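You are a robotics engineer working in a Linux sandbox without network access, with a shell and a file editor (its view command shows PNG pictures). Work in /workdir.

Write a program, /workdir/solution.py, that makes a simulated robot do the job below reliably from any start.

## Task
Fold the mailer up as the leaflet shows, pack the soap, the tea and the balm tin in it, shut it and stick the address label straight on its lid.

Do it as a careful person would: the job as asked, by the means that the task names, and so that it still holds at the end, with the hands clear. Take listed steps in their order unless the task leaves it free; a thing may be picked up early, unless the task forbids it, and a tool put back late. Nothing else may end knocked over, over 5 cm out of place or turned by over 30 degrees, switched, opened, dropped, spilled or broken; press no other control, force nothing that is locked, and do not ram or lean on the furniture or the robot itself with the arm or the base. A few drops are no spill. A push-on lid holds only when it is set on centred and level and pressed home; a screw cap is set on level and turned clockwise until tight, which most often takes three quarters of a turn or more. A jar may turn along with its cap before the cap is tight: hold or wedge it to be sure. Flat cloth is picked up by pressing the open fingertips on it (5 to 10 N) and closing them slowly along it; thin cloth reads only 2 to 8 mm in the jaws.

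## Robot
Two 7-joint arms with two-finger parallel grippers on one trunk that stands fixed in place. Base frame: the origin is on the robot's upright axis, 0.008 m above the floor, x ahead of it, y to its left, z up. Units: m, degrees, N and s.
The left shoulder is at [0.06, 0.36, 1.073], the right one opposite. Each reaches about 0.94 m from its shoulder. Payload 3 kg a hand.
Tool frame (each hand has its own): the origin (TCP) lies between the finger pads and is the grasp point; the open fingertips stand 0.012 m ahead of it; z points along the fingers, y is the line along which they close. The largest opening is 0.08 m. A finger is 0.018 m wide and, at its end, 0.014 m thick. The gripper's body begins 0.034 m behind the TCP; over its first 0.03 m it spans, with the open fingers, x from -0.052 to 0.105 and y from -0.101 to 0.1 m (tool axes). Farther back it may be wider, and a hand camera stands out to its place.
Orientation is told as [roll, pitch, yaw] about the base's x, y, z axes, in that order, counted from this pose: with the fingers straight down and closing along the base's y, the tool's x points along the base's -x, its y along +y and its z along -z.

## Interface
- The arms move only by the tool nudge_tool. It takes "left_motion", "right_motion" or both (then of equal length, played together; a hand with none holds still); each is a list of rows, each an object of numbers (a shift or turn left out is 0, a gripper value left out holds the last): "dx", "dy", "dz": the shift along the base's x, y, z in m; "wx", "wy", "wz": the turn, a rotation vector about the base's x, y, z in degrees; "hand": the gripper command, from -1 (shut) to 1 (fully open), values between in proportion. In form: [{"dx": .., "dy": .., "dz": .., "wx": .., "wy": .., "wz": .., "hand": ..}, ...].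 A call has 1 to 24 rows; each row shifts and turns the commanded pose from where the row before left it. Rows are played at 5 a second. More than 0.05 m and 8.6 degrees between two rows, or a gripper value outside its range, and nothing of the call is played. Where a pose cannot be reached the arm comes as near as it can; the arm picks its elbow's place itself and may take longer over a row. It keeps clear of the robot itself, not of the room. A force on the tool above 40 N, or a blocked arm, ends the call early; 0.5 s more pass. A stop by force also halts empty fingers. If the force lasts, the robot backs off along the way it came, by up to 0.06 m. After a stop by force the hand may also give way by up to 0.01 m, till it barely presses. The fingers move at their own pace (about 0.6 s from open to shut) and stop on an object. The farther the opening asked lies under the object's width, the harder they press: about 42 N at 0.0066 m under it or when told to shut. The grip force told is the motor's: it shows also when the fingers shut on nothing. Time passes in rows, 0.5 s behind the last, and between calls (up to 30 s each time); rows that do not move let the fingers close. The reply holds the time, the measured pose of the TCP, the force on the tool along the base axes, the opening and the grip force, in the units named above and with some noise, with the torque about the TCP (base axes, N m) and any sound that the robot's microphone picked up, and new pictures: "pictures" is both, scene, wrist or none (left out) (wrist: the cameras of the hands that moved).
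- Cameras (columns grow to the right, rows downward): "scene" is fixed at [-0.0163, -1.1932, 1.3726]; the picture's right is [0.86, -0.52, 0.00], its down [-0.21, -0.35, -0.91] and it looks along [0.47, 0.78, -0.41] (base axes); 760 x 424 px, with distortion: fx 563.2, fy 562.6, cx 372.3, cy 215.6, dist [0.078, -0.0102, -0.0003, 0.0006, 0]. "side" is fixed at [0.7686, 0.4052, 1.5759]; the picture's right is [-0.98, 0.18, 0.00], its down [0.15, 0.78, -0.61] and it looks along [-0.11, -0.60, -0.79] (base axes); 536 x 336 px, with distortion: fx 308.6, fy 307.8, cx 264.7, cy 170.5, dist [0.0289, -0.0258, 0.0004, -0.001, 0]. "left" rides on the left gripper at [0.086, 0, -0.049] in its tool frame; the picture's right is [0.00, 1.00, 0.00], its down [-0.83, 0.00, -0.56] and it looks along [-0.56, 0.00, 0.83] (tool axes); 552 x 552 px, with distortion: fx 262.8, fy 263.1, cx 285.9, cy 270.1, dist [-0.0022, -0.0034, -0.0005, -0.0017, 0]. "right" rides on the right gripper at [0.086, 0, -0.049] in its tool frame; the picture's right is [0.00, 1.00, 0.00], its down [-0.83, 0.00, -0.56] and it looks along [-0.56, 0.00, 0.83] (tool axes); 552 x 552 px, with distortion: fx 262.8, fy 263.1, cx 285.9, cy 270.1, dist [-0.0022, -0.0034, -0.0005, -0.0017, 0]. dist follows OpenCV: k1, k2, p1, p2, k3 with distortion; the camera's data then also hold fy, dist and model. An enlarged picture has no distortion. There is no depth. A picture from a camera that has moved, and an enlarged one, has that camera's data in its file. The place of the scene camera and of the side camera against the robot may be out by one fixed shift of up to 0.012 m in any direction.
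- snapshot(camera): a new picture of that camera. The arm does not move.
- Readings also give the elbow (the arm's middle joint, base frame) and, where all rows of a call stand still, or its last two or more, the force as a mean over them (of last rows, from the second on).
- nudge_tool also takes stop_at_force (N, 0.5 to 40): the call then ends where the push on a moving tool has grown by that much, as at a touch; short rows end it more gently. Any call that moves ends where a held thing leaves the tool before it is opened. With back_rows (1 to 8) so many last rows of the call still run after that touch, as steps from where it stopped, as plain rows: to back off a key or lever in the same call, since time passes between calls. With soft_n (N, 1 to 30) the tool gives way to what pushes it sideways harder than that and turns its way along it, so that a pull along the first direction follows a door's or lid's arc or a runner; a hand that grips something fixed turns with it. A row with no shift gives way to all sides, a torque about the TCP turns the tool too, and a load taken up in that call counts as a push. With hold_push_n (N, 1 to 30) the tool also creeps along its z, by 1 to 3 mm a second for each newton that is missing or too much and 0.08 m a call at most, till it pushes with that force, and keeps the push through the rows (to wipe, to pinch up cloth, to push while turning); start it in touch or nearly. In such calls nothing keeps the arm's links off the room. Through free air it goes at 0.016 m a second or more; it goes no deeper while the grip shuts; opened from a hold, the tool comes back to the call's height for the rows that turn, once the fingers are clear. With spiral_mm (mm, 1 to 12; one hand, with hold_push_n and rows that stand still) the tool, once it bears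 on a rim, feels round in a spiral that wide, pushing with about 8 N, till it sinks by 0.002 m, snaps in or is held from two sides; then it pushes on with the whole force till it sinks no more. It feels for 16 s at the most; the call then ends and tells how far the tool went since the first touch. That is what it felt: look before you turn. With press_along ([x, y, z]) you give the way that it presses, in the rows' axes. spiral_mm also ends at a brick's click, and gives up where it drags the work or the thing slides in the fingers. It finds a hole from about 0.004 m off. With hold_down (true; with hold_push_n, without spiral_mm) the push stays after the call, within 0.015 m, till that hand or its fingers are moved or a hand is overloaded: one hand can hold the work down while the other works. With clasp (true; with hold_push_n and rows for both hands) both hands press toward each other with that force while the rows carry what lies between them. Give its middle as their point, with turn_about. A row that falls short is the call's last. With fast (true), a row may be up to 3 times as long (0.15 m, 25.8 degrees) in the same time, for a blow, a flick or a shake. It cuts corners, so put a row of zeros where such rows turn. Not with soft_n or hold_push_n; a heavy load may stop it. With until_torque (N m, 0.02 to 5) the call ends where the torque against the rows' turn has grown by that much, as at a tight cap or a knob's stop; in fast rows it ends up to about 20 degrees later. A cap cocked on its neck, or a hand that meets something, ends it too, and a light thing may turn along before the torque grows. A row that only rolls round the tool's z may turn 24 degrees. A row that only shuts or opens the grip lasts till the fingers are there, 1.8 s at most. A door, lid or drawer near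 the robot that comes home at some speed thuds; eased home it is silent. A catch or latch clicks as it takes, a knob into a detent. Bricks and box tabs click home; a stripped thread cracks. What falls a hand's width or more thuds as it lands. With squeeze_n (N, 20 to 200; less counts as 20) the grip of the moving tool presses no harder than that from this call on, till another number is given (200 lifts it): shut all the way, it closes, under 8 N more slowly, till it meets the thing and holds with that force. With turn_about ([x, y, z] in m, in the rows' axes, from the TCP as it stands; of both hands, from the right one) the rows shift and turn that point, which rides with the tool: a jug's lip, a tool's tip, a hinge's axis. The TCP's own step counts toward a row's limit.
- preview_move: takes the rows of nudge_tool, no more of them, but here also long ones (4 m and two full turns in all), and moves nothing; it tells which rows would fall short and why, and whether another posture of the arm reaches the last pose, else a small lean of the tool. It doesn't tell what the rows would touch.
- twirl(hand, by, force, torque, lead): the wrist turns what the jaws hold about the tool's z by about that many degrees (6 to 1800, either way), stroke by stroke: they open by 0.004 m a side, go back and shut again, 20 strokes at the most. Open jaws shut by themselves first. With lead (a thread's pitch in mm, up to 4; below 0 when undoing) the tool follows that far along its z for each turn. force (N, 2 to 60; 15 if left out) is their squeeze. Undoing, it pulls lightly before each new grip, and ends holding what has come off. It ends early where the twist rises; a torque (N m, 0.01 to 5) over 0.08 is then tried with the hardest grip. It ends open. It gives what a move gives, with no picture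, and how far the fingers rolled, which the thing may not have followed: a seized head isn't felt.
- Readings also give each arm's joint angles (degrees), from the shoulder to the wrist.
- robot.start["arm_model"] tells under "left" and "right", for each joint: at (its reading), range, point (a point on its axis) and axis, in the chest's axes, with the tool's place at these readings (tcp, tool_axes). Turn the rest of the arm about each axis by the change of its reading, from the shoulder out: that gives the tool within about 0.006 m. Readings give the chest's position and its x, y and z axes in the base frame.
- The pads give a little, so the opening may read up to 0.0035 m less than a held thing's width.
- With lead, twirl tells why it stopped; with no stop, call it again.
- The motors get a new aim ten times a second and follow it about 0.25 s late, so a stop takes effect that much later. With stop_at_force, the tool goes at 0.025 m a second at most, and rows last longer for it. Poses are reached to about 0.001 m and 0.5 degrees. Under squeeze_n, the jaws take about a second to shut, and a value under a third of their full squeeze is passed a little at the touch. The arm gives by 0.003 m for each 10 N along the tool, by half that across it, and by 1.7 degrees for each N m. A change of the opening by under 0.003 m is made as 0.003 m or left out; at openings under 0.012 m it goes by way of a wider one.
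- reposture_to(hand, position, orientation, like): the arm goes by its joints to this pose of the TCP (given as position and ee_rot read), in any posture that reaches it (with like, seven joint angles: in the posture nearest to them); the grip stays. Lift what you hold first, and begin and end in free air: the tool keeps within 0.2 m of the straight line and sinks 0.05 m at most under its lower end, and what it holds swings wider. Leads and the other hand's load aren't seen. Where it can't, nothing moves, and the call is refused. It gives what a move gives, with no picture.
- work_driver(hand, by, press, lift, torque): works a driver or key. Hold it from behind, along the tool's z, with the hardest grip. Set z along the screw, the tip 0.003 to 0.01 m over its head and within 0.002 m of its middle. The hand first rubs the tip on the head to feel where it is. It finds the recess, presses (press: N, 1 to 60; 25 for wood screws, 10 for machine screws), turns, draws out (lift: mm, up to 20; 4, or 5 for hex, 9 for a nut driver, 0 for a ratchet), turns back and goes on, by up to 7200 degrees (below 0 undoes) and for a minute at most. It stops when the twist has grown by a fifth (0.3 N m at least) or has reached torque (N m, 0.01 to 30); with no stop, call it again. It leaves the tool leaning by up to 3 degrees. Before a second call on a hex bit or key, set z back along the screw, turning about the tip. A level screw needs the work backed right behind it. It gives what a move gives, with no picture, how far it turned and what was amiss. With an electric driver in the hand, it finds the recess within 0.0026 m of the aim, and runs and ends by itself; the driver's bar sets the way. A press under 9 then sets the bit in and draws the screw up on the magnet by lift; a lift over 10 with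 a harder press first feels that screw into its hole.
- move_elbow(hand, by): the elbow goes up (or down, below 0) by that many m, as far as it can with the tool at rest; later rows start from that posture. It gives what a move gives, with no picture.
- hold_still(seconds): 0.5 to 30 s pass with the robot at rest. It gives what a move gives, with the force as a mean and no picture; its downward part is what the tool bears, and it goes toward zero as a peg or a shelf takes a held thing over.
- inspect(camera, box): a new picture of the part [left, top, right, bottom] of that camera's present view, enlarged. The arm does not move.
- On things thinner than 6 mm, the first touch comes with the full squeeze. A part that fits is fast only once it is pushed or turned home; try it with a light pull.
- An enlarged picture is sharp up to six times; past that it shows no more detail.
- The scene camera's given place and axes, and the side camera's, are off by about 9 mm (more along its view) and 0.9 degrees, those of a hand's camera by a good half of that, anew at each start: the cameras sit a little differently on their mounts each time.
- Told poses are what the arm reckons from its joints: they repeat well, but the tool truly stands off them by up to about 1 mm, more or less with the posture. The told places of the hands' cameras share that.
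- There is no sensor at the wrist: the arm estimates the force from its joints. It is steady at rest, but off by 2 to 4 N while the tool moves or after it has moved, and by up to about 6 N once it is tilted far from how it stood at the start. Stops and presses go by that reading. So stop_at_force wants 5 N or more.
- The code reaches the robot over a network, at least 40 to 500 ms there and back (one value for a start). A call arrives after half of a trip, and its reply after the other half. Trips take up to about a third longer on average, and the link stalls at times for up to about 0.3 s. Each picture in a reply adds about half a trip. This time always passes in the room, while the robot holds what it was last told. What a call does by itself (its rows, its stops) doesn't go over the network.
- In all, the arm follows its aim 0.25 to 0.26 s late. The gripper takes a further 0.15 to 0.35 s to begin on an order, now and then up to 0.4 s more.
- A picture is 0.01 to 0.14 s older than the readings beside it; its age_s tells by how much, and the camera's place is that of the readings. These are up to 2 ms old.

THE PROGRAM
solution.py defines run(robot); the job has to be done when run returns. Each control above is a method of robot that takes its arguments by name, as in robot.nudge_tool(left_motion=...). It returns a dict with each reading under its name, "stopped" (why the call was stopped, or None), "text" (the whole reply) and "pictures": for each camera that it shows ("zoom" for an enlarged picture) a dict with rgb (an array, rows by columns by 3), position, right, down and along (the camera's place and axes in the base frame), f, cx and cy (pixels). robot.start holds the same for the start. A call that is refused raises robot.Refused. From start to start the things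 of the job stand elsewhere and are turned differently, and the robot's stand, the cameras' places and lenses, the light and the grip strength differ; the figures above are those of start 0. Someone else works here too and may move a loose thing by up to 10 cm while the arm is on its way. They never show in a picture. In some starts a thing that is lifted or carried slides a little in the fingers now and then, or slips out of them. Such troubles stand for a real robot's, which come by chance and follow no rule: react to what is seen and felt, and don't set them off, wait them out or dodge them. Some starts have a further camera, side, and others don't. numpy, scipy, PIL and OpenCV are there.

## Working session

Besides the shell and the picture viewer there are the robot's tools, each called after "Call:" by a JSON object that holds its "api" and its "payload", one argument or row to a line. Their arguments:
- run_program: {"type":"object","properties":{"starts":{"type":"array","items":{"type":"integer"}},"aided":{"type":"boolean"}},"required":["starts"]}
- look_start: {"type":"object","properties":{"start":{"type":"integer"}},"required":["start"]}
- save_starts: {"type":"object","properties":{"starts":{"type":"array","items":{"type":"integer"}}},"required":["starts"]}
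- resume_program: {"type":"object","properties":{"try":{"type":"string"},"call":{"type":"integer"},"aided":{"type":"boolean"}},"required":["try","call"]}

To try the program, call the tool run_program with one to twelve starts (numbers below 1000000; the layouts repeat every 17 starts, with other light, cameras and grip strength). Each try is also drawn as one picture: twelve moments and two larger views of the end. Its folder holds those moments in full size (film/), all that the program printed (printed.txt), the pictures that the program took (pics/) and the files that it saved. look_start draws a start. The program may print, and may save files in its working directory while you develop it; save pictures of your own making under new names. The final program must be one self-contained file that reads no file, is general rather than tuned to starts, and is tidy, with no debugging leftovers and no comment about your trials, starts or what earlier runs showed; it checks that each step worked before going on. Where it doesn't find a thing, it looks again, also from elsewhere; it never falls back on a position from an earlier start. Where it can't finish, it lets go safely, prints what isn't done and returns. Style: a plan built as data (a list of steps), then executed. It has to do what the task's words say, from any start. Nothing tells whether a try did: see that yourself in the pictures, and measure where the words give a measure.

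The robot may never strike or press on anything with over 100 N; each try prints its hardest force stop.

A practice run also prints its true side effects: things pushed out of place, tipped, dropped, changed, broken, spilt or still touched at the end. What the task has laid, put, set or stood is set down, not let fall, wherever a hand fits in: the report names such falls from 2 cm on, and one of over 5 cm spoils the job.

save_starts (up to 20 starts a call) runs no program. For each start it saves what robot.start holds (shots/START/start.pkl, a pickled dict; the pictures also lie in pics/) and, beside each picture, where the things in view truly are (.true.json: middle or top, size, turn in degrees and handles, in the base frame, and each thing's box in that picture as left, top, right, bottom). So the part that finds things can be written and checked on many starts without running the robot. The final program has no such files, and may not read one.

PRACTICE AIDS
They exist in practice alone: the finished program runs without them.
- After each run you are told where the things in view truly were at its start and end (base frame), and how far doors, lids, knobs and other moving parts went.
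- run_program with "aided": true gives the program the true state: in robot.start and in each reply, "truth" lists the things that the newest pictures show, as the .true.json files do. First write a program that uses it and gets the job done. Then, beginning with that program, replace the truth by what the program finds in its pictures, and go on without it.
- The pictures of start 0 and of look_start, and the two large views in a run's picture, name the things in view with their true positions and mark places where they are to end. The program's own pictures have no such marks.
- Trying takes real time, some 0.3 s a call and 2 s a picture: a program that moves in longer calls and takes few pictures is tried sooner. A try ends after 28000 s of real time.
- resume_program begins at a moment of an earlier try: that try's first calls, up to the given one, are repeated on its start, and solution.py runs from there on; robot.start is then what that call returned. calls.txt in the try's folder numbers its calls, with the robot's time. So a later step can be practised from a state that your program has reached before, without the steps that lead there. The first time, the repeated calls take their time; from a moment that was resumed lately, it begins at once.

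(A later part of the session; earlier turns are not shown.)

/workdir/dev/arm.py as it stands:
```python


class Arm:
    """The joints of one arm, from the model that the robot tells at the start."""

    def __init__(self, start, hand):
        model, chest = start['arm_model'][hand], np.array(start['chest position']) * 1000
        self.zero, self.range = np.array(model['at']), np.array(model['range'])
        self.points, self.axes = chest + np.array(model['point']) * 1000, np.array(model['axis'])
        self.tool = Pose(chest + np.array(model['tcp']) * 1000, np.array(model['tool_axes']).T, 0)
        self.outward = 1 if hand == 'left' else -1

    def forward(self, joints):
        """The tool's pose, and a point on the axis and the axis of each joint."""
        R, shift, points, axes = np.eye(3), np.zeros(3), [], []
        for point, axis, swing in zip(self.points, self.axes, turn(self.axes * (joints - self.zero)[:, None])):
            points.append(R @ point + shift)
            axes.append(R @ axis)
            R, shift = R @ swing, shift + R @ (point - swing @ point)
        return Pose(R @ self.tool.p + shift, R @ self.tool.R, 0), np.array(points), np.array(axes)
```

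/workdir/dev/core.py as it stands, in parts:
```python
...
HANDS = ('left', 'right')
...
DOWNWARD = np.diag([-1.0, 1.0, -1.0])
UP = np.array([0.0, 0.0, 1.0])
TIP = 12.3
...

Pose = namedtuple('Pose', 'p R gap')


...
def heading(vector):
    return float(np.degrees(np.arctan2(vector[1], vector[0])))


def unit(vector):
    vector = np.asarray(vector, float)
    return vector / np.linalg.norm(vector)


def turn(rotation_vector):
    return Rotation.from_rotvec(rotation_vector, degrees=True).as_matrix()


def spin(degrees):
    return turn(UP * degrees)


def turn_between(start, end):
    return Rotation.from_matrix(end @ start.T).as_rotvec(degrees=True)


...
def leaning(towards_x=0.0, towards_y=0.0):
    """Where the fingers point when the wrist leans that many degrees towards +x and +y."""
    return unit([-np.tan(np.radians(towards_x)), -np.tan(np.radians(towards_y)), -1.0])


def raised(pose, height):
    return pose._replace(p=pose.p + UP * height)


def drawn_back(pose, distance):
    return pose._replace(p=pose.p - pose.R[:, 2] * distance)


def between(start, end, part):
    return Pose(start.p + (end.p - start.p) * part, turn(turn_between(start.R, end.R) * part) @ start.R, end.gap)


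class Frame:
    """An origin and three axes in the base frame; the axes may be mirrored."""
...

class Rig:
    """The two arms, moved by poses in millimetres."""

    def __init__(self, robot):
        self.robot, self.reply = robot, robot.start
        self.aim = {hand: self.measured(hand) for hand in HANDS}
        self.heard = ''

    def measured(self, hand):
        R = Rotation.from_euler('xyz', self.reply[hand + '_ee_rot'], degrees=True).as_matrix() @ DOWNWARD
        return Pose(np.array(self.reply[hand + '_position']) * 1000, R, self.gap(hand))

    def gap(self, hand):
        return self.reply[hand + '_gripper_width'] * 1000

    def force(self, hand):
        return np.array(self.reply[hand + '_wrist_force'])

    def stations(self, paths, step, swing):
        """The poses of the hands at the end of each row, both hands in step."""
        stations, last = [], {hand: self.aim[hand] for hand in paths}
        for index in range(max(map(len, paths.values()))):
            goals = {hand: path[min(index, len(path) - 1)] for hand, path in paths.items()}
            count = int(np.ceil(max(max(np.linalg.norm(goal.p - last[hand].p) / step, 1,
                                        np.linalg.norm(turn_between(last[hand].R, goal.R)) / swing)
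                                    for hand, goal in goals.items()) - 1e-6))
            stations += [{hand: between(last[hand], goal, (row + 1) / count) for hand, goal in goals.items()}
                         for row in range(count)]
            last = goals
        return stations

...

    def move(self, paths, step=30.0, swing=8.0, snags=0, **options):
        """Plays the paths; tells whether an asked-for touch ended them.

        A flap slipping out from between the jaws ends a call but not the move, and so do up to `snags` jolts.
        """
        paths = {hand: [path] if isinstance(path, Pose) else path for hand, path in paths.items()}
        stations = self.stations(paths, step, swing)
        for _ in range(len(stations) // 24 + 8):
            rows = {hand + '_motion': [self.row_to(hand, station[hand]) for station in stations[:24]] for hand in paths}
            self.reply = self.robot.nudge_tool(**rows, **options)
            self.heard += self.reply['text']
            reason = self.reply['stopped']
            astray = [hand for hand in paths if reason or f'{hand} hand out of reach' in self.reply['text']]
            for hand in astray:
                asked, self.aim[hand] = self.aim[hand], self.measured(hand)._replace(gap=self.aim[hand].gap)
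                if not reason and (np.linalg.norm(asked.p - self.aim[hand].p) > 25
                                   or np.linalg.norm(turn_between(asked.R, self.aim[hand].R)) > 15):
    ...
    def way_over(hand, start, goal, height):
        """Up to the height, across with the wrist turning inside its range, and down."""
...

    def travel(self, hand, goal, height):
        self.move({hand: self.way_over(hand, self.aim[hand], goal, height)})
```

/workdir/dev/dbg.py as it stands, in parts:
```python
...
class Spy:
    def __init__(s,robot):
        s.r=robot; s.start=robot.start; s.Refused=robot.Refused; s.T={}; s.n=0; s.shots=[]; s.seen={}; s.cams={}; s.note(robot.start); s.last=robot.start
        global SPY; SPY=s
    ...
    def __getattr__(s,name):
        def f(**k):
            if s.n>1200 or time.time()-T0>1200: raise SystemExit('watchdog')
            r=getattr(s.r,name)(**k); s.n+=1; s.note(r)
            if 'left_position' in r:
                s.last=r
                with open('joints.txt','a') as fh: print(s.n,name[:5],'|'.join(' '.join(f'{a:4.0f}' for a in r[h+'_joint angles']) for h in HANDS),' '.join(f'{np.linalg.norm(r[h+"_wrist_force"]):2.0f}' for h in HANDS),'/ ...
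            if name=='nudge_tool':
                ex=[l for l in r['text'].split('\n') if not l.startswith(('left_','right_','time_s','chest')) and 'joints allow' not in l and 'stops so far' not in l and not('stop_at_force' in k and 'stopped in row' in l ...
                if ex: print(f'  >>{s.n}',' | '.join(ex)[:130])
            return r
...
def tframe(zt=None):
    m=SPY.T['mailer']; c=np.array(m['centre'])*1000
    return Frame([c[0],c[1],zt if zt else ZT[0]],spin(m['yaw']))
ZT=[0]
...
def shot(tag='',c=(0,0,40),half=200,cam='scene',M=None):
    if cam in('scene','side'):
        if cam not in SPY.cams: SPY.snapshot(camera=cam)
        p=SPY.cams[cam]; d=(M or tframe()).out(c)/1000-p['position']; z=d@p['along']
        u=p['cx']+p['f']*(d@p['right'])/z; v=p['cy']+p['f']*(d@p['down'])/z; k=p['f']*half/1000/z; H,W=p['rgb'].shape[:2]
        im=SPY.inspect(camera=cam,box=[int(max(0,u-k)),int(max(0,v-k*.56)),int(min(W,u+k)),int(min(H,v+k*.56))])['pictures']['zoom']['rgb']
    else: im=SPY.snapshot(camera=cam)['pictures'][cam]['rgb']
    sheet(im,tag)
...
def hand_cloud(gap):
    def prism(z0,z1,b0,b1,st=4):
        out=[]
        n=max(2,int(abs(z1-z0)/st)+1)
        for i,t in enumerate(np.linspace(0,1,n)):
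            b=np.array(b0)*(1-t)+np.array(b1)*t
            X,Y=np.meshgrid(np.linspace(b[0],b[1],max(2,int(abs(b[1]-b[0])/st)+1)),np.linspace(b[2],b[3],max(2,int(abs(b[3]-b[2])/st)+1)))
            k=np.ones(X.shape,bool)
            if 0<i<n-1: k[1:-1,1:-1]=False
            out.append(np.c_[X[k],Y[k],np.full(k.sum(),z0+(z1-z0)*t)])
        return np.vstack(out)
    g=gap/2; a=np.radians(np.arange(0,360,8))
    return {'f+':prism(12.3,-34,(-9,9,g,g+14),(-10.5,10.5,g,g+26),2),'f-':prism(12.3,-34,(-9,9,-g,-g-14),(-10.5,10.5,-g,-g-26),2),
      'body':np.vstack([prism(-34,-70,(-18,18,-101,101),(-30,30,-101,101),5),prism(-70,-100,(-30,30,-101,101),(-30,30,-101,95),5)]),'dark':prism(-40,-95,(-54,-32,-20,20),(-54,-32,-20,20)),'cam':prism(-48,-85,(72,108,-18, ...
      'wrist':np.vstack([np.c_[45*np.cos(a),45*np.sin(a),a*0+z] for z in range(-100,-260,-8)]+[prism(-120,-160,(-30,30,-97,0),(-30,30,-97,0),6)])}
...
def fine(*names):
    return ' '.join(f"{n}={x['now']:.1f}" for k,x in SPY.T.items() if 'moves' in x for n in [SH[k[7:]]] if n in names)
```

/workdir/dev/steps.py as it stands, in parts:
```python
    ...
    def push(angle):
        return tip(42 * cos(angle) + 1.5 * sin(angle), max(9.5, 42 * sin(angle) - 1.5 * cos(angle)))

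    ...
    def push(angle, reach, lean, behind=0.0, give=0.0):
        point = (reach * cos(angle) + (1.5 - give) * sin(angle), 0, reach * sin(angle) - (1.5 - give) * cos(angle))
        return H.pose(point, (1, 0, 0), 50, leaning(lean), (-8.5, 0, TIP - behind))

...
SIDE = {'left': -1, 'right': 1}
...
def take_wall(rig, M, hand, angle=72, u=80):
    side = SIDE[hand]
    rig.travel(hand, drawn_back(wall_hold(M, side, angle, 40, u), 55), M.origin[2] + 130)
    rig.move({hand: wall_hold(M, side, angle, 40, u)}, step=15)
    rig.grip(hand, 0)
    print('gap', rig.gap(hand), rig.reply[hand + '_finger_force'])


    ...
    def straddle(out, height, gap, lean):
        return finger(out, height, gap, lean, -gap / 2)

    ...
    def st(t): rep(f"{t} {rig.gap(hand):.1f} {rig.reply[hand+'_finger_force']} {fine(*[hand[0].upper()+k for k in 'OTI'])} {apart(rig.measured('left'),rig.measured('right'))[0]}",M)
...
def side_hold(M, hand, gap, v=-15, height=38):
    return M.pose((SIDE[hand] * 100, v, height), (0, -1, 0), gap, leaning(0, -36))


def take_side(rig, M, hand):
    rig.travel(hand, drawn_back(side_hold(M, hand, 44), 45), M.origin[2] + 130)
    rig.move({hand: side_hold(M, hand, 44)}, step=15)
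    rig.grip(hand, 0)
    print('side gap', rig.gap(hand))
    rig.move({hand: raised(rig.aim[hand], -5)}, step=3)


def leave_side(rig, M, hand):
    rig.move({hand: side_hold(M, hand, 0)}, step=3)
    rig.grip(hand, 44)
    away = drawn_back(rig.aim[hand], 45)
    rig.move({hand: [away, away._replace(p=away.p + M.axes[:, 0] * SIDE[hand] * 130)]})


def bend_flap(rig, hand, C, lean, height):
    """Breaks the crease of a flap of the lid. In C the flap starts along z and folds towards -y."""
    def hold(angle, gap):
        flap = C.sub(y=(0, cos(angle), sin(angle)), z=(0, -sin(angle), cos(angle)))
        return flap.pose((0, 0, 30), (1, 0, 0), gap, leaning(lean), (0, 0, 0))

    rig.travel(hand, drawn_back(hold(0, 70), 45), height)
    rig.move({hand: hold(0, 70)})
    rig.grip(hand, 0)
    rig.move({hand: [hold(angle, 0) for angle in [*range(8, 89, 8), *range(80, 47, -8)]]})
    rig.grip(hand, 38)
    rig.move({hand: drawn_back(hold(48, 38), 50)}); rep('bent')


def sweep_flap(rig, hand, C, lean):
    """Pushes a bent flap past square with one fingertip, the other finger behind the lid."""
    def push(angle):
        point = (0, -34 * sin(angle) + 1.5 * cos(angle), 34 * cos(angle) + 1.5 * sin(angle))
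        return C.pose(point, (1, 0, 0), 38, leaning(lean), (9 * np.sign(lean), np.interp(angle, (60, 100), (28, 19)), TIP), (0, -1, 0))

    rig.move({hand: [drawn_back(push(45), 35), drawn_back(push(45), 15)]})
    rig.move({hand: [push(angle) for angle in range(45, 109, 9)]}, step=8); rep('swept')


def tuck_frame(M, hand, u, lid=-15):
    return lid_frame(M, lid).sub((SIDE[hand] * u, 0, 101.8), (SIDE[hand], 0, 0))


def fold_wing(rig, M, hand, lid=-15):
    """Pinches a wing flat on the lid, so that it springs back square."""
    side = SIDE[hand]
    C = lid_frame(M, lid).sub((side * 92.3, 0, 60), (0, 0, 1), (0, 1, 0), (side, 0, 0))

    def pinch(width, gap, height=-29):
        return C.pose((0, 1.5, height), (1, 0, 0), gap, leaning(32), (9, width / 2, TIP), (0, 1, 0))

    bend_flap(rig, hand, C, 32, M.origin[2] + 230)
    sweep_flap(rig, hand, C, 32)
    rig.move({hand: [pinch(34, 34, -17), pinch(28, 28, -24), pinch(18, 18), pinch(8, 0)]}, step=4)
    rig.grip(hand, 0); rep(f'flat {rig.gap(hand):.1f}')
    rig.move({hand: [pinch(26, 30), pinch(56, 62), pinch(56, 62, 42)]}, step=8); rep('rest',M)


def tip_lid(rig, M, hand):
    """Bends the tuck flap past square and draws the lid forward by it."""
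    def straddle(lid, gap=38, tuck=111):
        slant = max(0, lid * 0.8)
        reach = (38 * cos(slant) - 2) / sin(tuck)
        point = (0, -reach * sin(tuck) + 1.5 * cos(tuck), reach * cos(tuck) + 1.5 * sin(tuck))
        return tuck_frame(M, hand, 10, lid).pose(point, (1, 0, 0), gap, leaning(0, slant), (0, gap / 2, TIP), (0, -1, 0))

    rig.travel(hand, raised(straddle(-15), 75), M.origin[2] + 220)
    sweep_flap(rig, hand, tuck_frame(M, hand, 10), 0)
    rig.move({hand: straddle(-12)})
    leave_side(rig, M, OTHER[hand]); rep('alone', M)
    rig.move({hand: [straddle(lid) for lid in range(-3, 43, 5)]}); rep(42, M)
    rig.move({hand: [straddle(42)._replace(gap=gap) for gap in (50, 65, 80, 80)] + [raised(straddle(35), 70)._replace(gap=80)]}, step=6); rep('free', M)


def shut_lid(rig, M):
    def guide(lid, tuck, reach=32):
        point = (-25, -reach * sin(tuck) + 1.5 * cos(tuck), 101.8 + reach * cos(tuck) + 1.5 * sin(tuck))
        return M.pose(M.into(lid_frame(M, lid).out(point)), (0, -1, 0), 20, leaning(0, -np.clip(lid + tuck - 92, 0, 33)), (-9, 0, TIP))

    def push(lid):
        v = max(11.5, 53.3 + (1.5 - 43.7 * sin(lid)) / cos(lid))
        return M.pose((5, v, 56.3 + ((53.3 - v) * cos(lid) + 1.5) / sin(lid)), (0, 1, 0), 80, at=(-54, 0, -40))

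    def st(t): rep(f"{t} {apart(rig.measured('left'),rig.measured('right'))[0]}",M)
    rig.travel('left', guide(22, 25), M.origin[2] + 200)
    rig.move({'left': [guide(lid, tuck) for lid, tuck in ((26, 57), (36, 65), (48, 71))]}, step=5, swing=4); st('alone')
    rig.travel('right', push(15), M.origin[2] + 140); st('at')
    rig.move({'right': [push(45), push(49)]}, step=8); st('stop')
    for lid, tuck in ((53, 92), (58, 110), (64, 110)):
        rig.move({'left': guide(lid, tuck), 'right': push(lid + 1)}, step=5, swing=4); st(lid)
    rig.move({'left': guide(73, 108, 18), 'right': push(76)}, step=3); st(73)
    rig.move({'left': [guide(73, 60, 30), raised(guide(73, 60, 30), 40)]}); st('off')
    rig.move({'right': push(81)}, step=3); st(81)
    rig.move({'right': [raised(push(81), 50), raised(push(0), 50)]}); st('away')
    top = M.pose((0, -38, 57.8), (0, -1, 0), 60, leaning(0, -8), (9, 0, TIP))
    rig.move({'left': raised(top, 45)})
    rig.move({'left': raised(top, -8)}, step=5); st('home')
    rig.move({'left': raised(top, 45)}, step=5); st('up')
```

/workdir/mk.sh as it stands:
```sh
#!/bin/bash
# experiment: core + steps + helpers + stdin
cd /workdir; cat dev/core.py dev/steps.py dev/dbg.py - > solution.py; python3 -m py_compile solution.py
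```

```bash
cd /workdir && python3 - <<'E'
s=open('dev/core.py').read()
arm=open('dev/arm.py').read().lstrip('\n')+'''
    def jacobian(self, joints):
        tool, points, axes = self.forward(joints)
        return tool, np.hstack([np.cross(axes, (tool.p - points) / 1000), axes]).T

    def follow(self, joints, pose):
        """The joints after the smallest change that brings the tool to the pose."""
        for _ in range(2):
            tool, J = self.jacobian(joints)
            miss = np.append(np.degrees((pose.p - tool.p) / 1000), turn_between(tool.R, pose.R))
            joints = joints + J.T @ np.linalg.solve(J @ J.T + 1e-4 * np.eye(6), miss)
        return joints

    def elbow(self, joints):
        """How many degrees the elbow is swung outward from its highest place, and its height."""
        shoulder, elbow, wrist = self.forward(joints)[1][[0, 3, 4]]
        out = unit(np.cross(UP, wrist - shoulder))
        up = unit(np.cross(wrist - shoulder, out))
        return heading([(elbow - shoulder) @ up, (elbow - shoulder) @ out * self.outward]), elbow[2]

    def postures(self, joints):
        """The postures that swinging the elbow reaches with the tool at rest."""
        pose, found = self.forward(joints)[0], []
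        for sense in (1, -1):
            trial = joints
            for _ in range(40):
                free = np.linalg.svd(self.jacobian(trial)[1])[2][-1]
                trial = self.follow(trial + free * 12 * sense * np.sign(self.elbow(trial + free)[0] - self.elbow(trial)[0]), pose)
                swing = self.elbow(trial)[0]
                if sense * (swing - 50) > 35:
                    break
                found += [trial] * bool(swing > 15)
        return found

    def ease(self, joints, poses):
        """The fewest degrees by which the arm stays off a straight wrist, its stops and an inward elbow."""
        ease = 90.0
        for pose in poses:
            joints = self.follow(joints, pose)
            ease = min(ease, joints[5], 60 - abs(self.elbow(joints)[0] - 50),
                       2 * np.min([joints - self.range[:, 0], self.range[:, 1] - joints]))
        return ease


'''
s=s.replace('class Rig:',arm+'class Rig:')
s=s.replace("        self.heard = ''\n","        self.arms = {hand: Arm(robot.start, hand) for hand in HANDS}\n        self.heard = ''\n")
s=s.replace("    def stations(self",'''    def joints(self, hand):
        return np.array(self.reply[hand + '_joint angles'])

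    def elbows_out(self):
        for hand, arm in self.arms.items():
            like = min(arm.postures(self.joints(hand)), key=lambda joints: abs(arm.elbow(joints)[0] - 35))
            self.reply = self.robot.reposture_to(hand=hand, position=self.reply[hand + '_position'],
                                                 orientation=self.reply[hand + '_ee_rot'], like=like.tolist())
            self.aim[hand] = self.measured(hand)

    def ready_elbow(self, hand, poses):
        """Swings the elbow beforehand where the poses would cramp the arm."""
        arm, joints = self.arms[hand], self.joints(hand)
        ease = arm.ease(joints, poses)
        if ease < 24:
            swing, height = arm.elbow(joints)
            best = max([joints] + arm.postures(joints),
                       key=lambda trial: min(arm.ease(trial, poses), 36) - 0.1 * abs(arm.elbow(trial)[0] - swing))
            if arm.ease(best, poses) > ease + 4:
                self.reply = self.robot.move_elbow(hand=hand, by=(arm.elbow(best)[1] - height) / 1000)

    def stations(self''')
s=s.replace("            rows = {hand + '_motion'","""            for hand in paths:
                self.ready_elbow(hand, [station[hand] for station in stations[:24]])
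            rows = {hand + '_motion'""")
open('dev/core.py','w').write(s)
E
rm dev/arm.py
cat > dev/fake.py <<'E'
# offline stand-in robot (kinematics only): FakeRobot() for Rig; .report() lists ease / clearances per step
import sys,pickle,functools
exec(''.join(open(f'/workdir/dev/{n}.py').read() for n in('core','steps','dbg')))
from scipy.spatial import cKDTree
_cloud=functools.lru_cache(None)(hand_cloud)
def hand_cloud(gap): return _cloud(round(gap/4)*4)
@functools.lru_cache(None)
def _tree(g):
    C=np.vstack(list(_cloud(g).values())); return cKDTree(C),C[::5]
def hands_apart(a,b):
    t,_=_tree(round(a.gap/8)*8); _,C=_tree(round(b.gap/8)*8)
    return min(99,t.query((b.p+C@b.R.T-a.p)@a.R,distance_upper_bound=60)[0].min())
class FakeRobot:
    Refused=ValueError
    def __init__(s,n=15):
        s.start=pickle.load(open(f'/workdir/shots/{n}/start.pkl','rb')); s.arm={h:Arm(s.start,h) for h in HANDS}
        s.q={h:s.arm[h].zero.copy() for h in HANDS}; s.pose={h:s.arm[h].tool._replace(gap=80) for h in HANDS}; s.log=[]; s.n=0; s.el=0
        s.start.update(s.reply())
    def reply(s):
        r={'text':'','stopped':None}; s.n+=1
        for h in HANDS:
            p=s.pose[h]; r.update({h+'_position':list(p.p/1000),h+'_ee_rot':list(Rotation.from_matrix(p.R@DOWNWARD).as_euler('xyz',degrees=True)),h+'_gripper_width':max(p.gap,2.9)/1000,h+'_joint angles':list(s.q[h]),h+'_finger_force':0,h+'_wrist_force':[0,0,0]})
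        return r
    def tag(s): return '/'.join([x.name for x in traceback.extract_stack()[1:-2] if x.name not in('move','run','<module>','travel','grip','bear','ready_elbow')][-2:])
    def nudge_tool(s,**k):
        hs=[h for h in HANDS if h+'_motion' in k]; tag=s.tag()+':'+''.join(h[0] for h in hs)
        for i in range(len(k[hs[0]+'_motion'])):
            for h in hs:
                r=k[h+'_motion'][i]; p=s.pose[h]; d=np.array([r['dx'],r['dy'],r['dz']]); w=[r['wx'],r['wy'],r['wz']]
                assert np.linalg.norm(d)<=.05 and np.linalg.norm(w)<=8.6
                s.pose[h]=Pose(p.p+d*1000,turn(w)@p.R,(r['hand']+1)*40); s.q[h]=s.arm[h].follow(s.q[h],s.pose[h])
            s.log.append((tag,dict(s.pose),dict(s.q),s.el))
        return s.reply()
    def move_elbow(s,hand,by):
        a=s.arm[hand]; z=a.elbow(s.q[hand])[1]+by*1000; s.q[hand]=min(a.postures(s.q[hand]),key=lambda q:abs(a.elbow(q)[1]-z)); s.el+=1; return s.reply()
    def reposture_to(s,hand,position,orientation,like): s.q[hand]=np.array(like); return s.reply()
    def chain(s,h,q):
        t,P,X=s.arm[h].forward(q); K=[P[0],P[3],P[4],t.p-t.R[:,2]*207,t.p-t.R[:,2]*110]
        return np.vstack([np.linspace(a,b,8) for a,b in zip(K,K[1:])])
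    def report(s,every=False):
        import itertools
        for tag,g in itertools.groupby(s.log,lambda x:x[0]):
            g=list(g); q6=lim=hh=aa=999; sw=[]; miss=0
            for _,p,q,_ in g:
                for h in HANDS:
                    if h[0] in tag.split(':')[1]:
                        a=s.arm[h]; q6=min(q6,q[h][5]); m=np.min([q[h]-a.range[:,0],a.range[:,1]-q[h]],0); sw.append(a.elbow(q[h])[0]); miss=max(miss,np.linalg.norm(a.forward(q[h])[0].p-p[h].p))
                        if m.min()<lim: lim,j=m.min(),m.argmin()+1
                if np.linalg.norm(p['left'].p-p['right'].p)<330: hh=min(hh,hands_apart(p['left'],p['right']))
                aa=min(aa,np.linalg.norm(s.chain('left',q['left'])[:,None]-s.chain('right',q['right']),axis=2).min())
            if every or q6<20 or lim<8 or hh<15 or aa<140 or miss>2: print(f'{tag:32s} q6 {q6:3.0f} lim{j} {lim:3.0f} elbow {min(sw):3.0f}..{max(sw):3.0f} hands {hh:3.0f} arms {aa:3.0f} miss {miss:.0f}')
        print('calls',s.n,'elbow moves',s.el); s.log=[]
def rep(*a,**k): pass
def apart(a,b): return (0,)
class SPY: T={}; n=0
E
cat > /tmp/o.py <<'E'
exec(open('/workdir/dev/fake.py').read())
import io,contextlib
for x in (450,570):
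    R=FakeRobot(); rig=Rig(R); rig.elbows_out(); M=Frame([x,0,735],spin(-90)); tframe=lambda:M
    with contextlib.redirect_stdout(io.StringIO()):
        rig.move({'left':Pose(M.out((-250,-60,220)),DOWNWARD,60),'right':Pose(M.out((250,-60,220)),DOWNWARD,60)})
        take_side(rig,M,'left')
        bend_flap(rig,'right',tuck_frame(M,'right',58),0,M.origin[2]+230)
        fold_wing(rig,M,'right')
        leave_side(rig,M,'left')
        take_side(rig,M,'right')
        fold_wing(rig,M,'left'); tip_lid(rig,M,'left'); shut_lid(rig,M)
    R.report()
E
time timeout 300 python3 /tmp/o.py
```

```text
<string>:634: RuntimeWarning: invalid value encountered in scalar divide
Traceback (most recent call last):
  File "/tmp/o.py", line 12, in <module>
    fold_wing(rig,M,'left'); tip_lid(rig,M,'left'); shut_lid(rig,M)
                                                    ~~~~~~~~^^^^^^^
  File "<string>", line 646, in shut_lid
  File "<string>", line 236, in move
  File "<string>", line 214, in stations
ValueError: cannot convert float NaN to integer

real	0m2.738s
user	0m2.861s
sys	0m0.032s
```

```bash
cd /workdir && sed -i 's/raised(push(0), 50)/raised(push(5), 50)/' dev/steps.py && time timeout 300 python3 /tmp/o.py
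```

```text
take_side:l                      q6  75 lim7   2 elbow  66.. 83 hands 999 arms 367 miss 0
fold_wing/bend_flap:r            q6 -64 lim6 -31 elbow  31.. 69 hands  20 arms 149 miss 0
fold_wing/sweep_flap:r           q6 -27 lim7 -11 elbow  30.. 66 hands  99 arms 334 miss 0
leave_side:l                     q6  70 lim4   6 elbow  76.. 83 hands  99 arms 374 miss 0
take_side:r                      q6  21 lim7 -18 elbow  29.. 83 hands 999 arms 330 miss 0
fold_wing/bend_flap:l            q6 -60 lim7 -31 elbow  30.. 74 hands  26 arms 154 miss 0
fold_wing/sweep_flap:l           q6 -27 lim7 -12 elbow  25.. 67 hands  99 arms 334 miss 0
tip_lid/leave_side:r             q6  70 lim4   6 elbow  76.. 83 hands  57 arms 238 miss 0
shut_lid:l                       q6  60 lim7   6 elbow  48.. 81 hands  53 arms 256 miss 0
shut_lid:r                       q6  40 lim4   6 elbow  36.. 81 hands   4 arms 178 miss 0
shut_lid:lr                      q6  76 lim7   3 elbow  77.. 81 hands  45 arms 183 miss 0
shut_lid:l                       q6  89 lim7   1 elbow  78.. 78 hands  99 arms 209 miss 0
shut_lid:l                       q6  76 lim7   8 elbow  78.. 87 hands  34 arms 151 miss 0
calls 92 elbow moves 22
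bend_flap:r                      q6  55 lim1   3 elbow  45.. 70 hands  19 arms 159 miss 0
fold_wing/bend_flap:r            q6 -48 lim1 -21 elbow  27.. 76 hands  20 arms 136 miss 0
fold_wing/sweep_flap:r           q6 -14 lim7  -5 elbow  45.. 63 hands  99 arms 334 miss 0
take_side:r                      q6  20 lim7  -0 elbow  29.. 80 hands  99 arms 330 miss 0
fold_wing/bend_flap:l            q6 -47 lim1 -22 elbow  11.. 61 hands  26 arms 137 miss 1
fold_wing/sweep_flap:l           q6 -14 lim7  -7 elbow  45.. 64 hands  99 arms 334 miss 0
tip_lid:l                        q6  38 lim1   1 elbow  62.. 69 hands  99 arms 288 miss 0
tip_lid/sweep_flap:l             q6  88 lim1  -6 elbow  69.. 69 hands  99 arms 252 miss 0
tip_lid:l                        q6  85 lim1   3 elbow  68.. 68 hands  99 arms 241 miss 0
tip_lid:l                        q6  65 lim1   6 elbow  60.. 67 hands  99 arms 260 miss 0
shut_lid:r                       q6  58 lim1   1 elbow  61.. 72 hands   4 arms 178 miss 0
shut_lid:lr                      q6  71 lim1   3 elbow  71.. 75 hands  45 arms 183 miss 0
shut_lid:r                       q6  70 lim1   2 elbow  71.. 72 hands  99 arms 204 miss 0
calls 82 elbow moves 12
real	0m5.299s
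user	0m5.415s
sys	0m0.044s
```

```bash
cd /workdir && python3 - <<'E'
s=open('dev/core.py').read()
a=s.index("    def elbow(self"); b=s.index("class Rig:")
s=s[:a]+'''    def elbow(self, joints):
        """How many degrees the elbow is swung outward from its highest place."""
        shoulder, elbow, wrist = self.forward(joints)[1][[0, 3, 4]]
        out = unit(np.cross(UP, wrist - shoulder))
        return heading([(elbow - shoulder) @ unit(np.cross(wrist - shoulder, out)), (elbow - shoulder) @ out * self.outward])

    def swings(self, joints):
        """Each way of swinging the elbow with the tool at rest, as the postures passed."""
        pose, ways = self.forward(joints)[0], [[joints]]
        for sense in (1, -1):
            way = [joints]
            for _ in range(30):
                free = np.linalg.svd(self.jacobian(way[-1])[1])[2][-1]
                free *= sense * np.sign(self.elbow(way[-1] + free) - self.elbow(way[-1]))
                way = way + [self.follow(way[-1] + 14 * free, pose)]
                if abs(self.elbow(way[-1]) - 35) > 55 or self.room(way[-1]) < min(3, self.room(way[-2])):
                    break
                ways.append(way)
        return ways

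    def room(self, joints):
        return np.min([joints - self.range[:, 0], self.range[:, 1] - joints])

    def ease(self, joints, poses):
        """How well, in degrees, the arm keeps off a straight wrist, an upright shoulder and its stops along the poses."""
        ease = 90.0
        for pose in poses:
            joints = self.follow(joints, pose)
            ease = min(ease, joints[5], 1.5 * joints[1], 2 * self.room(joints), 70 - abs(self.elbow(joints) - 35))
        return ease


'''+s[b:]
a=s.index("    def elbows_out"); b=s.index("    def stations(")
s=s[:a]+'''    def reposture(self, hand, pose, joints):
        angles = Rotation.from_matrix(pose.R @ DOWNWARD).as_euler('xyz', degrees=True)
        self.reply = self.robot.reposture_to(hand=hand, position=(pose.p / 1000).tolist(), orientation=angles.tolist(), like=joints.tolist())
        self.aim[hand] = pose._replace(gap=self.aim[hand].gap)

    def elbow_out(self, hand):
        """Gives an arm whose fingers point down its usual posture."""
        arm, joints = self.arms[hand], np.array(USUAL_POSTURE)
        for part in np.linspace(0.2, 1, 8):
            joints = arm.follow(joints, between(arm.forward(joints)[0], self.aim[hand], part))
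        self.reposture(hand, self.aim[hand], joints)

    def ready_elbow(self, hand, poses):
        """Swings the elbow beforehand where the poses would cramp the arm."""
        arm, joints = self.arms[hand], self.joints(hand)
        if arm.ease(joints, poses) < 28:
            way = max(arm.swings(joints), key=lambda way: min(arm.ease(way[-1], poses), 38) - 0.4 * len(way))
            for joints in way[:0:-2][::-1]:
                self.reposture(hand, self.aim[hand], joints)

'''+s[b:]
s=s.replace("            for hand in paths:\n                self.ready_elbow","            for hand in paths if free else ():\n                self.ready_elbow").replace("snags=0, **options","snags=0, free=False, **options")
s=s.replace('''    def travel(self, hand, goal, height):
        self.move({hand: self.way_over(hand, self.aim[hand], goal, height)})''','''    def travel(self, hand, goal, height, ahead=()):
        self.move({hand: self.way_over(hand, self.aim[hand], goal, height)}, free=True)
        self.ready_elbow(hand, [station[hand] for station in self.stations({hand: [goal, *ahead]}, 40, 12)])''')
s=s.replace("\nPose = namedtuple","USUAL_POSTURE = (-45.0, 32.0, 68.0, 130.0, -25.0, 58.0, 55.0)\n\nPose = namedtuple")
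open('dev/core.py','w').write(s)
s=open('dev/fake.py').read()
s=s.replace("a.elbow(q[h])[0]","a.elbow(q[h])").replace("s.q[hand]=np.array(like);","s.q[hand]=np.array(like); s.el+=1; s.pose[hand]=Pose(np.array(position)*1000,Rotation.from_euler('xyz',orientation,degrees=True).as_matrix()@DOWNWARD,s.pose[hand].gap);")
open('dev/fake.py','w').write(s)
s=open('dev/steps.py').read()
s=s.replace("def bend_flap(rig, hand, C, lean, height):","def bend_flap(rig, hand, C, lean, camera, height):").replace("return flap.pose((0, 0, 30), (1, 0, 0), gap","return flap.pose((0, 0, 30), (camera, 0, 0), gap")
s=s.replace("rig.travel(hand, drawn_back(hold(0, 70), 45), height)","rig.travel(hand, drawn_back(hold(0, 70), 45), height, [hold(0, 0), hold(88, 0)])")
s=s.replace("def sweep_flap(rig, hand, C, lean):","def sweep_flap(rig, hand, C, lean, height):").replace("    rig.move({hand: [drawn_back(push(45), 35), drawn_back(push(45), 15)]})","    rig.travel(hand, drawn_back(push(45), 40), height, [push(150)])")
s=s.replace("""    bend_flap(rig, hand, C, 32, M.origin[2] + 230)
    sweep_flap(rig, hand, C, 32)""","""    bend_flap(rig, hand, C, 52, -1, M.origin[2] + 230)
    sweep_flap(rig, hand, C, 20, M.origin[2] + 230)""").replace("gap, leaning(32), (9","gap, leaning(20), (9")
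s=s.replace("""    rig.travel(hand, raised(straddle(-15), 75), M.origin[2] + 220)
    sweep_flap(rig, hand, tuck_frame(M, hand, 10), 0)""","""    bend_flap(rig, hand, tuck_frame(M, hand, 58), TL, 1, M.origin[2] + 230)
    sweep_flap(rig, hand, tuck_frame(M, hand, 10), 0, M.origin[2] + 230)""").replace("leaning(0, -36)","leaning(0, -HL)")
s+="TL,HL=10,30\n"
open('dev/steps.py','w').write(s)
E
sed -i "/bend_flap(rig,'right'/d; s/rig.elbows_out()/[rig.elbow_out(h) for h in HANDS]/" /tmp/o.py;  time timeout 300 python3 /tmp/o.py
```

```text
fold_wing/bend_flap:r            q6  19 lim4  14 elbow  34.. 78 hands  32 arms 222 miss 0
take_side:r                      q6 -22 lim6  11 elbow -21.. 80 hands 999 arms 330 miss 3
fold_wing/bend_flap:l            q6  33 lim4   6 elbow  48.. 86 hands  35 arms 222 miss 0
tip_lid/leave_side:r             q6 -33 lim6  -0 elbow -18..-14 hands  42 arms 225 miss 0
shut_lid:l                       q6  26 lim7  -1 elbow  11.. 37 hands  53 arms 255 miss 0
shut_lid:r                       q6 -27 lim4   0 elbow -13.. 22 hands   4 arms 175 miss 2
shut_lid:lr                      q6  30 lim7 -17 elbow  12.. 21 hands  45 arms 183 miss 0
shut_lid:l                       q6  34 lim7 -19 elbow  11.. 17 hands  99 arms 203 miss 0
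shut_lid:l                       q6  29 lim7  -1 elbow  12.. 23 hands  34 arms 140 miss 0
calls 97 elbow moves 30
fold_wing/bend_flap:r            q6  17 lim2  15 elbow  22.. 77 hands  32 arms 222 miss 0
take_side:r                      q6  11 lim7   6 elbow  20.. 83 hands 999 arms 330 miss 0
tip_lid/bend_flap:l              q6  18 lim5   9 elbow  18.. 72 hands  38 arms 184 miss 0
shut_lid:r                       q6  56 lim2  17 elbow  59.. 72 hands   4 arms 183 miss 0
shut_lid:lr                      q6  38 lim7  -0 elbow  27.. 71 hands  45 arms 183 miss 0
shut_lid:l                       q6  40 lim7  -3 elbow  25.. 28 hands  99 arms 205 miss 0
calls 82 elbow moves 15
real	0m3.841s
user	0m3.942s
sys	0m0.044s
```

```bash
cd /workdir && python3 - <<'E'
s=open('dev/steps.py').read()
s=s.replace("rig.travel('left', guide(22, 25), M.origin[2] + 200)","rig.travel('left', guide(22, 25), M.origin[2] + 200, [guide(64, 110)])")
s=s.replace("(0, -1, 0), 20, leaning(0, -np.clip(lid + tuck - 92, 0, 33)), (-9, 0, TIP))","(-0.3, -1, 0), 20, leaning(-8, -np.clip(lid + tuck - 92, 0, 33)), (-9, 24, TIP), (-1, 0, 0))").replace("point = (-25, -reach","point = (-15, -reach")
s=s.replace("rig.travel('right', push(15), M.origin[2] + 140); st('at')\n    rig.move({'right': [push(45)","rig.travel('right', push(10, 190), M.origin[2] + 140, [push(10), push(80)])\n    rig.move({'right': push(10)}); st('at')\n    rig.move({'right': [push(45)")
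s=s.replace("    def push(lid):\n        v = max","    def push(lid, u=0):\n        v = max").replace("M.pose((5, v, 56.3","M.pose((u, v, 56.3").replace("raised(push(5), 50)]","raised(push(20), 50), raised(push(20, 190), 50)]")
open('dev/steps.py','w').write(s)
E
timeout 300 python3 /tmp/o.py | tail -6
cat > /tmp/e.py <<'E'
def run(robot):
    rig=Rig(Spy(robot)); ZT[0]=731.6; M=tframe()
    try:
        for h in HANDS:
            rig.move({h:rig.way_over(h,rig.aim[h],Pose(M.out((SIDE[h]*250,-60,220)),DOWNWARD,60),950)}); rig.elbow_out(h)
        take_side(rig,M,'left')
        fold_wing(rig,M,'right')
        leave_side(rig,M,'left')
        take_side(rig,M,'right')
        fold_wing(rig,M,'left')
        tip_lid(rig,M,'left'); print(SPY.n)
        shut_lid(rig,tframe())
    finally:
        SPY.hold_still(seconds=10)
        shot('w',c=(0,0,60)); shot('s',cam='side')
        rep('end',None,True); print(SPY.n,fine('Lid','Tk'))
E
./mk.sh < /tmp/e.py
```

```text
shut_lid:r                       q6 -27 lim4   0 elbow -13.. 40 hands  28 arms 187 miss 2
calls 103 elbow moves 35
fold_wing/bend_flap:r            q6  17 lim2  15 elbow  22.. 77 hands  32 arms 222 miss 0
take_side:r                      q6  11 lim7   6 elbow  20.. 83 hands 999 arms 330 miss 0
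tip_lid/bend_flap:l              q6  18 lim5   9 elbow  18.. 72 hands  38 arms 184 miss 0
calls 84 elbow moves 16
```

Call:
{"api": "resume_program", "payload": {
  "try": "066_start15",
  "call": 162,
  "aided": true
}}

```text
start 15: the program ran to its end; ended at 529 s after 92 calls; force stops 0; side effects: none; picture: runs/074_start15/film.png
truly, at the start (base frame, m): mailer middle [0.647, -0.155, 0.733], turned -1.0 degrees; soap middle [0.563, 0.153, 0.743], turned -77.0 degrees; mailer inside top [0.648, -0.151, 0.735], turned -1.0 degrees; tea middle [0.764, 0.209, 0.743], turned -60.0 degrees; balm tin middle [0.639, -0.331, 0.742], turned 17.0 degrees; address label middle [0.814, -0.453, 0.807], turned -118.0 degrees; mailer left front ear middle [0.524, -0.232, 0.733], turned to -0.0 degrees (shut 90.0, open 0.0); mailer left inner wall middle [0.455, -0.153, 0.733], turned to -0.0 degrees (shut 90.0, open 0.0); mailer left wall top middle [0.486, -0.153, 0.733], turned to -0.0 degrees (shut 90.0, open 0.0); mailer left outer wall middle [0.516, -0.153, 0.733], turned to -0.0 degrees (shut 90.0, open 0.0); mailer left lid wing middle [0.538, 0.005, 0.733], turned to 0.0 degrees (shut 90.0, open 0.0); mailer left back ear middle [0.526, -0.075, 0.733], turned to 0.0 degrees (shut 90.0, open 0.0); mailer front wall middle [0.646, -0.235, 0.733], turned to -0.0 degrees (shut 90.0, open 0.0); mailer tuck flap middle [0.651, 0.078, 0.733], turned to -0.0 degrees (shut 90.0, open 0.0); mailer lid middle [0.65, 0.003, 0.733], turned to -0.0 degrees (shut 90.0, open 0.0); mailer back wall middle [0.649, -0.075, 0.733], turned to -0.0 degrees (shut 90.0, open 0.0)
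truly, at the end (base frame, m): mailer middle [0.627, 0.022, 0.733], turned -90.0 degrees; soap middle [0.495, 0.296, 0.743], turned -45.0 degrees; tea middle [0.772, 0.238, 0.743], turned -84.0 degrees; balm tin middle [0.639, -0.331, 0.742], turned 17.0 degrees; address label middle [0.814, -0.453, 0.807], turned -118.0 degrees; mailer tuck flap middle [0.591, 0.022, 0.864], turned to 61.5 degrees (shut 90.0, open 0.0); mailer front wall middle [0.574, 0.022, 0.76], turned to 89.5 degrees (shut 90.0, open 0.0); mailer lid middle [0.646, 0.022, 0.828], turned to 37.0 degrees (shut 90.0, open 0.0); mailer right lid wing middle [0.63, -0.068, 0.816], turned to 94.7 degrees (shut 90.0, open 0.0); mailer right wall top middle [0.627, -0.078, 0.789], turned to 83.9 degrees (shut 90.0, open 0.0); mailer right outer wall middle [0.627, -0.081, 0.761], turned to 89.5 degrees (shut 90.0, open 0.0); mailer right inner wall middle [0.627, -0.074, 0.762], turned to 95.3 degrees (shut 90.0, open 0.0); mailer left lid wing middle [0.63, 0.113, 0.816], turned to 94.2 degrees (shut 90.0, open 0.0); mailer left wall top middle [0.627, 0.122, 0.789], turned to 80.6 degrees (shut 90.0, open 0.0); mailer back wall middle [0.679, 0.022, 0.761], turned to 91.3 degrees (shut 90.0, open 0.0); mailer left inner wall middle [0.627, 0.118, 0.762], turned to 98.5 degrees (shut 90.0, open 0.0)
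truly, parts that move: mailer left front ear turns from 90 (shut) to 0 (open) degrees: -0 at the start, -0 to -0 on the way, -0 at the end; mailer left inner wall turns from 90 (shut) to 0 (open) degrees: -0 at the start, -0 to 99.9 on the way, 98.5 at the end; mailer left wall top turns from 90 (shut) to 0 (open) degrees: -0 at the start, -0 to 80.6 on the way, 80.6 at the end; mailer left outer wall turns from 90 (shut) to 0 (open) degrees: -0 at the start, -0 to 90.4 on the way, 89.6 at the end; mailer left lid wing turns from 90 (shut) to 0 (open) degrees: 0 at the start, -1.2 to 172 on the way, 94.2 at the end; mailer left back ear turns from 90 (shut) to 0 (open) degrees: 0 at the start, 0 to 0 on the way, 0 at the end; mailer front wall turns from 90 (shut) to 0 (open) degrees: -0 at the start, -0 to 89.5 on the way, 89.5 at the end; mailer tuck flap turns from 90 (shut) to 0 (open) degrees: -0 at the start, -0 to 105.7 on the way, 61.5 at the end
side gap 9.700000000000001
bent: B=90 F=90 LI=100 LO=90 LT=81 Lid=-16 RI=96 RO=90 RT=84 RW=40 |0,0 0 t0|-3,-0,12|-1,0,-1
swept: Lid=-18 RW=104 |0,0 0 t1|-4,-0,13|3,-1,-3
flat 5.5: Lid=-16 RW=172 |0,0 0 t1|-4,-0,12|6,-1,-0
rest: RW=95 |1,-1 0 t0|-4,0,10|-1,2,-2
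side gap 9.700000000000001
bent: LI=98 LW=40 |0,0 0 t0|-2,3,-2|-0,-3,9
swept: LW=104 Lid=-18 |0,0 0 t1|-4,2,1|-0,-2,10
flat 5.5: LW=172 Lid=-16 |0,0 0 t1|-4,1,4|1,-2,10
rest: LW=94 |-0,-1 0 t0|0,1,2|1,-2,10
bent: Tk=40 |0,0 0 t0|-0,4,1|-1,-1,7
swept: Lid=-7 Tk=93 |0,0 0 t0|-2,3,12|-0,-2,8
alone: Lid=-2 Tk=106 |0,0 0 t0|-1,3,8|-2,-1,-0
42: Lid=44 Tk=98 |0,9 0 t0|-0,-0,6|-1,-1,0
free: Lid=20 Tk=62 |0,1 0 t0|-0,1,-1|-1,-1,0
69
alone 31: Lid=44 Tk=78 |1,-1 0 t0|2,2,3|-1,-2,1
at 89:  |1,1 0 t0|1,3,1|2,1,-0
stop 57:  |1,1 0 t0|-0,3,1|0,0,1
53 56: Lid=49 Tk=91 |1,4 0 t0|2,2,3|0,2,1
58 49: Lid=54 Tk=104 |1,4 0 t0|1,-1,4|-0,2,4
64 50: Lid=58 |1,4 0 t0|-0,1,4|-1,3,4
73 54: Lid=61 Tk=101 |1,4 0 t0|2,0,1|0,1,10
off 79: Lid=65 Tk=61 |1,2 0 t0|0,1,2|-1,1,4
81 79: Lid=69 |1,2 0 t0|0,1,1|-0,0,7
away 146: Lid=50 Tk=64 |2,-3 0 t0|0,-0,4|-1,-2,-0
home 80: Lid=48 Tk=68 |-22,55 0 t0|-1,0,4|-0,-1,0
up 75: Lid=37 Tk=62 |-22,56 0 t0|-1,1,-2|-0,-1,0
end: B=91 F=90 LI=98 LO=90 LT=81 LW=94 Lid=37 RBe=90 RI=95 RO=90 RT=84 RW=95 Tk=62 |0,0 0 t0|-1,1,-2|-0,-1,-0
92 Lid=37.0 Tk=61.5
```

```bash
cd /workdir; python3 - <<'E'
s=open('dev/steps.py').read()
a=s.index("    def push(lid, u=0)"); b=s.index("    def st(t): rep(f\"{t} {apart",a)
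s=s[:a]+'''    def push(lid, u=0, v=53):
        lean = np.interp(lid, (50, 75), (0, 10))
        depth = 61 - 45 / np.tan(np.radians(lid - lean))
        return M.pose((u, v, 57), (0, 1, 0), 80, leaning(0, -lean), (-9, 0, TIP - depth))

'''+s[b:]
s=s.replace("push(10, 190), M.origin[2] + 140, [push(10), push(80)]","push(44, 190, 90), M.origin[2] + 140, [push(44), push(80)]").replace("push(10)}","push(44, 0, 90)}").replace("[raised(push(81), 50), raised(push(20), 50), raised(push(20, 190), 50)]","[push(50, 0, 60), push(44, 0, 110), push(44, 190, 110)]").replace("- 92, 0, 33)","- 90, 0, 36)")
open('dev/steps.py','w').write(s)
E
sed -i "s/'dark':prism(-40,/'dark':prism(-47,/" dev/dbg.py; timeout 300 python3 /tmp/o.py | tail -3
cat > /tmp/e.py <<'E'
def run(robot):
    rig=Rig(Spy(robot)); ZT[0]=731.6; M=tframe()
    try:
        shut_lid(rig,tframe())
    finally:
        SPY.hold_still(seconds=10)
        shot('w',c=(0,0,60)); shot('s',cam='side')
        rep('end',None,True); print(SPY.n,fine('Lid','Tk'))
E
python3 - <<'E'
s=open('/workdir/dev/dbg.py').read()
import pickle
S=pickle.load(open('/workdir/shots/15/start.pkl','rb'))
s=s.replace("s.r=robot; s.start=robot.start;","s.r=robot; s.start={'arm_model':ARM15,**robot.start};")+"ARM15="+repr(S['arm_model'])+"\n"
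open('/workdir/dev/dbg.py','w').write(s)
E
./mk.sh < /tmp/e.py
```

```text
take_side:r                      q6  11 lim7   6 elbow  20.. 83 hands 999 arms 330 miss 0
tip_lid/bend_flap:l              q6  18 lim5   9 elbow  18.. 72 hands  38 arms 184 miss 0
calls 84 elbow moves 16
```

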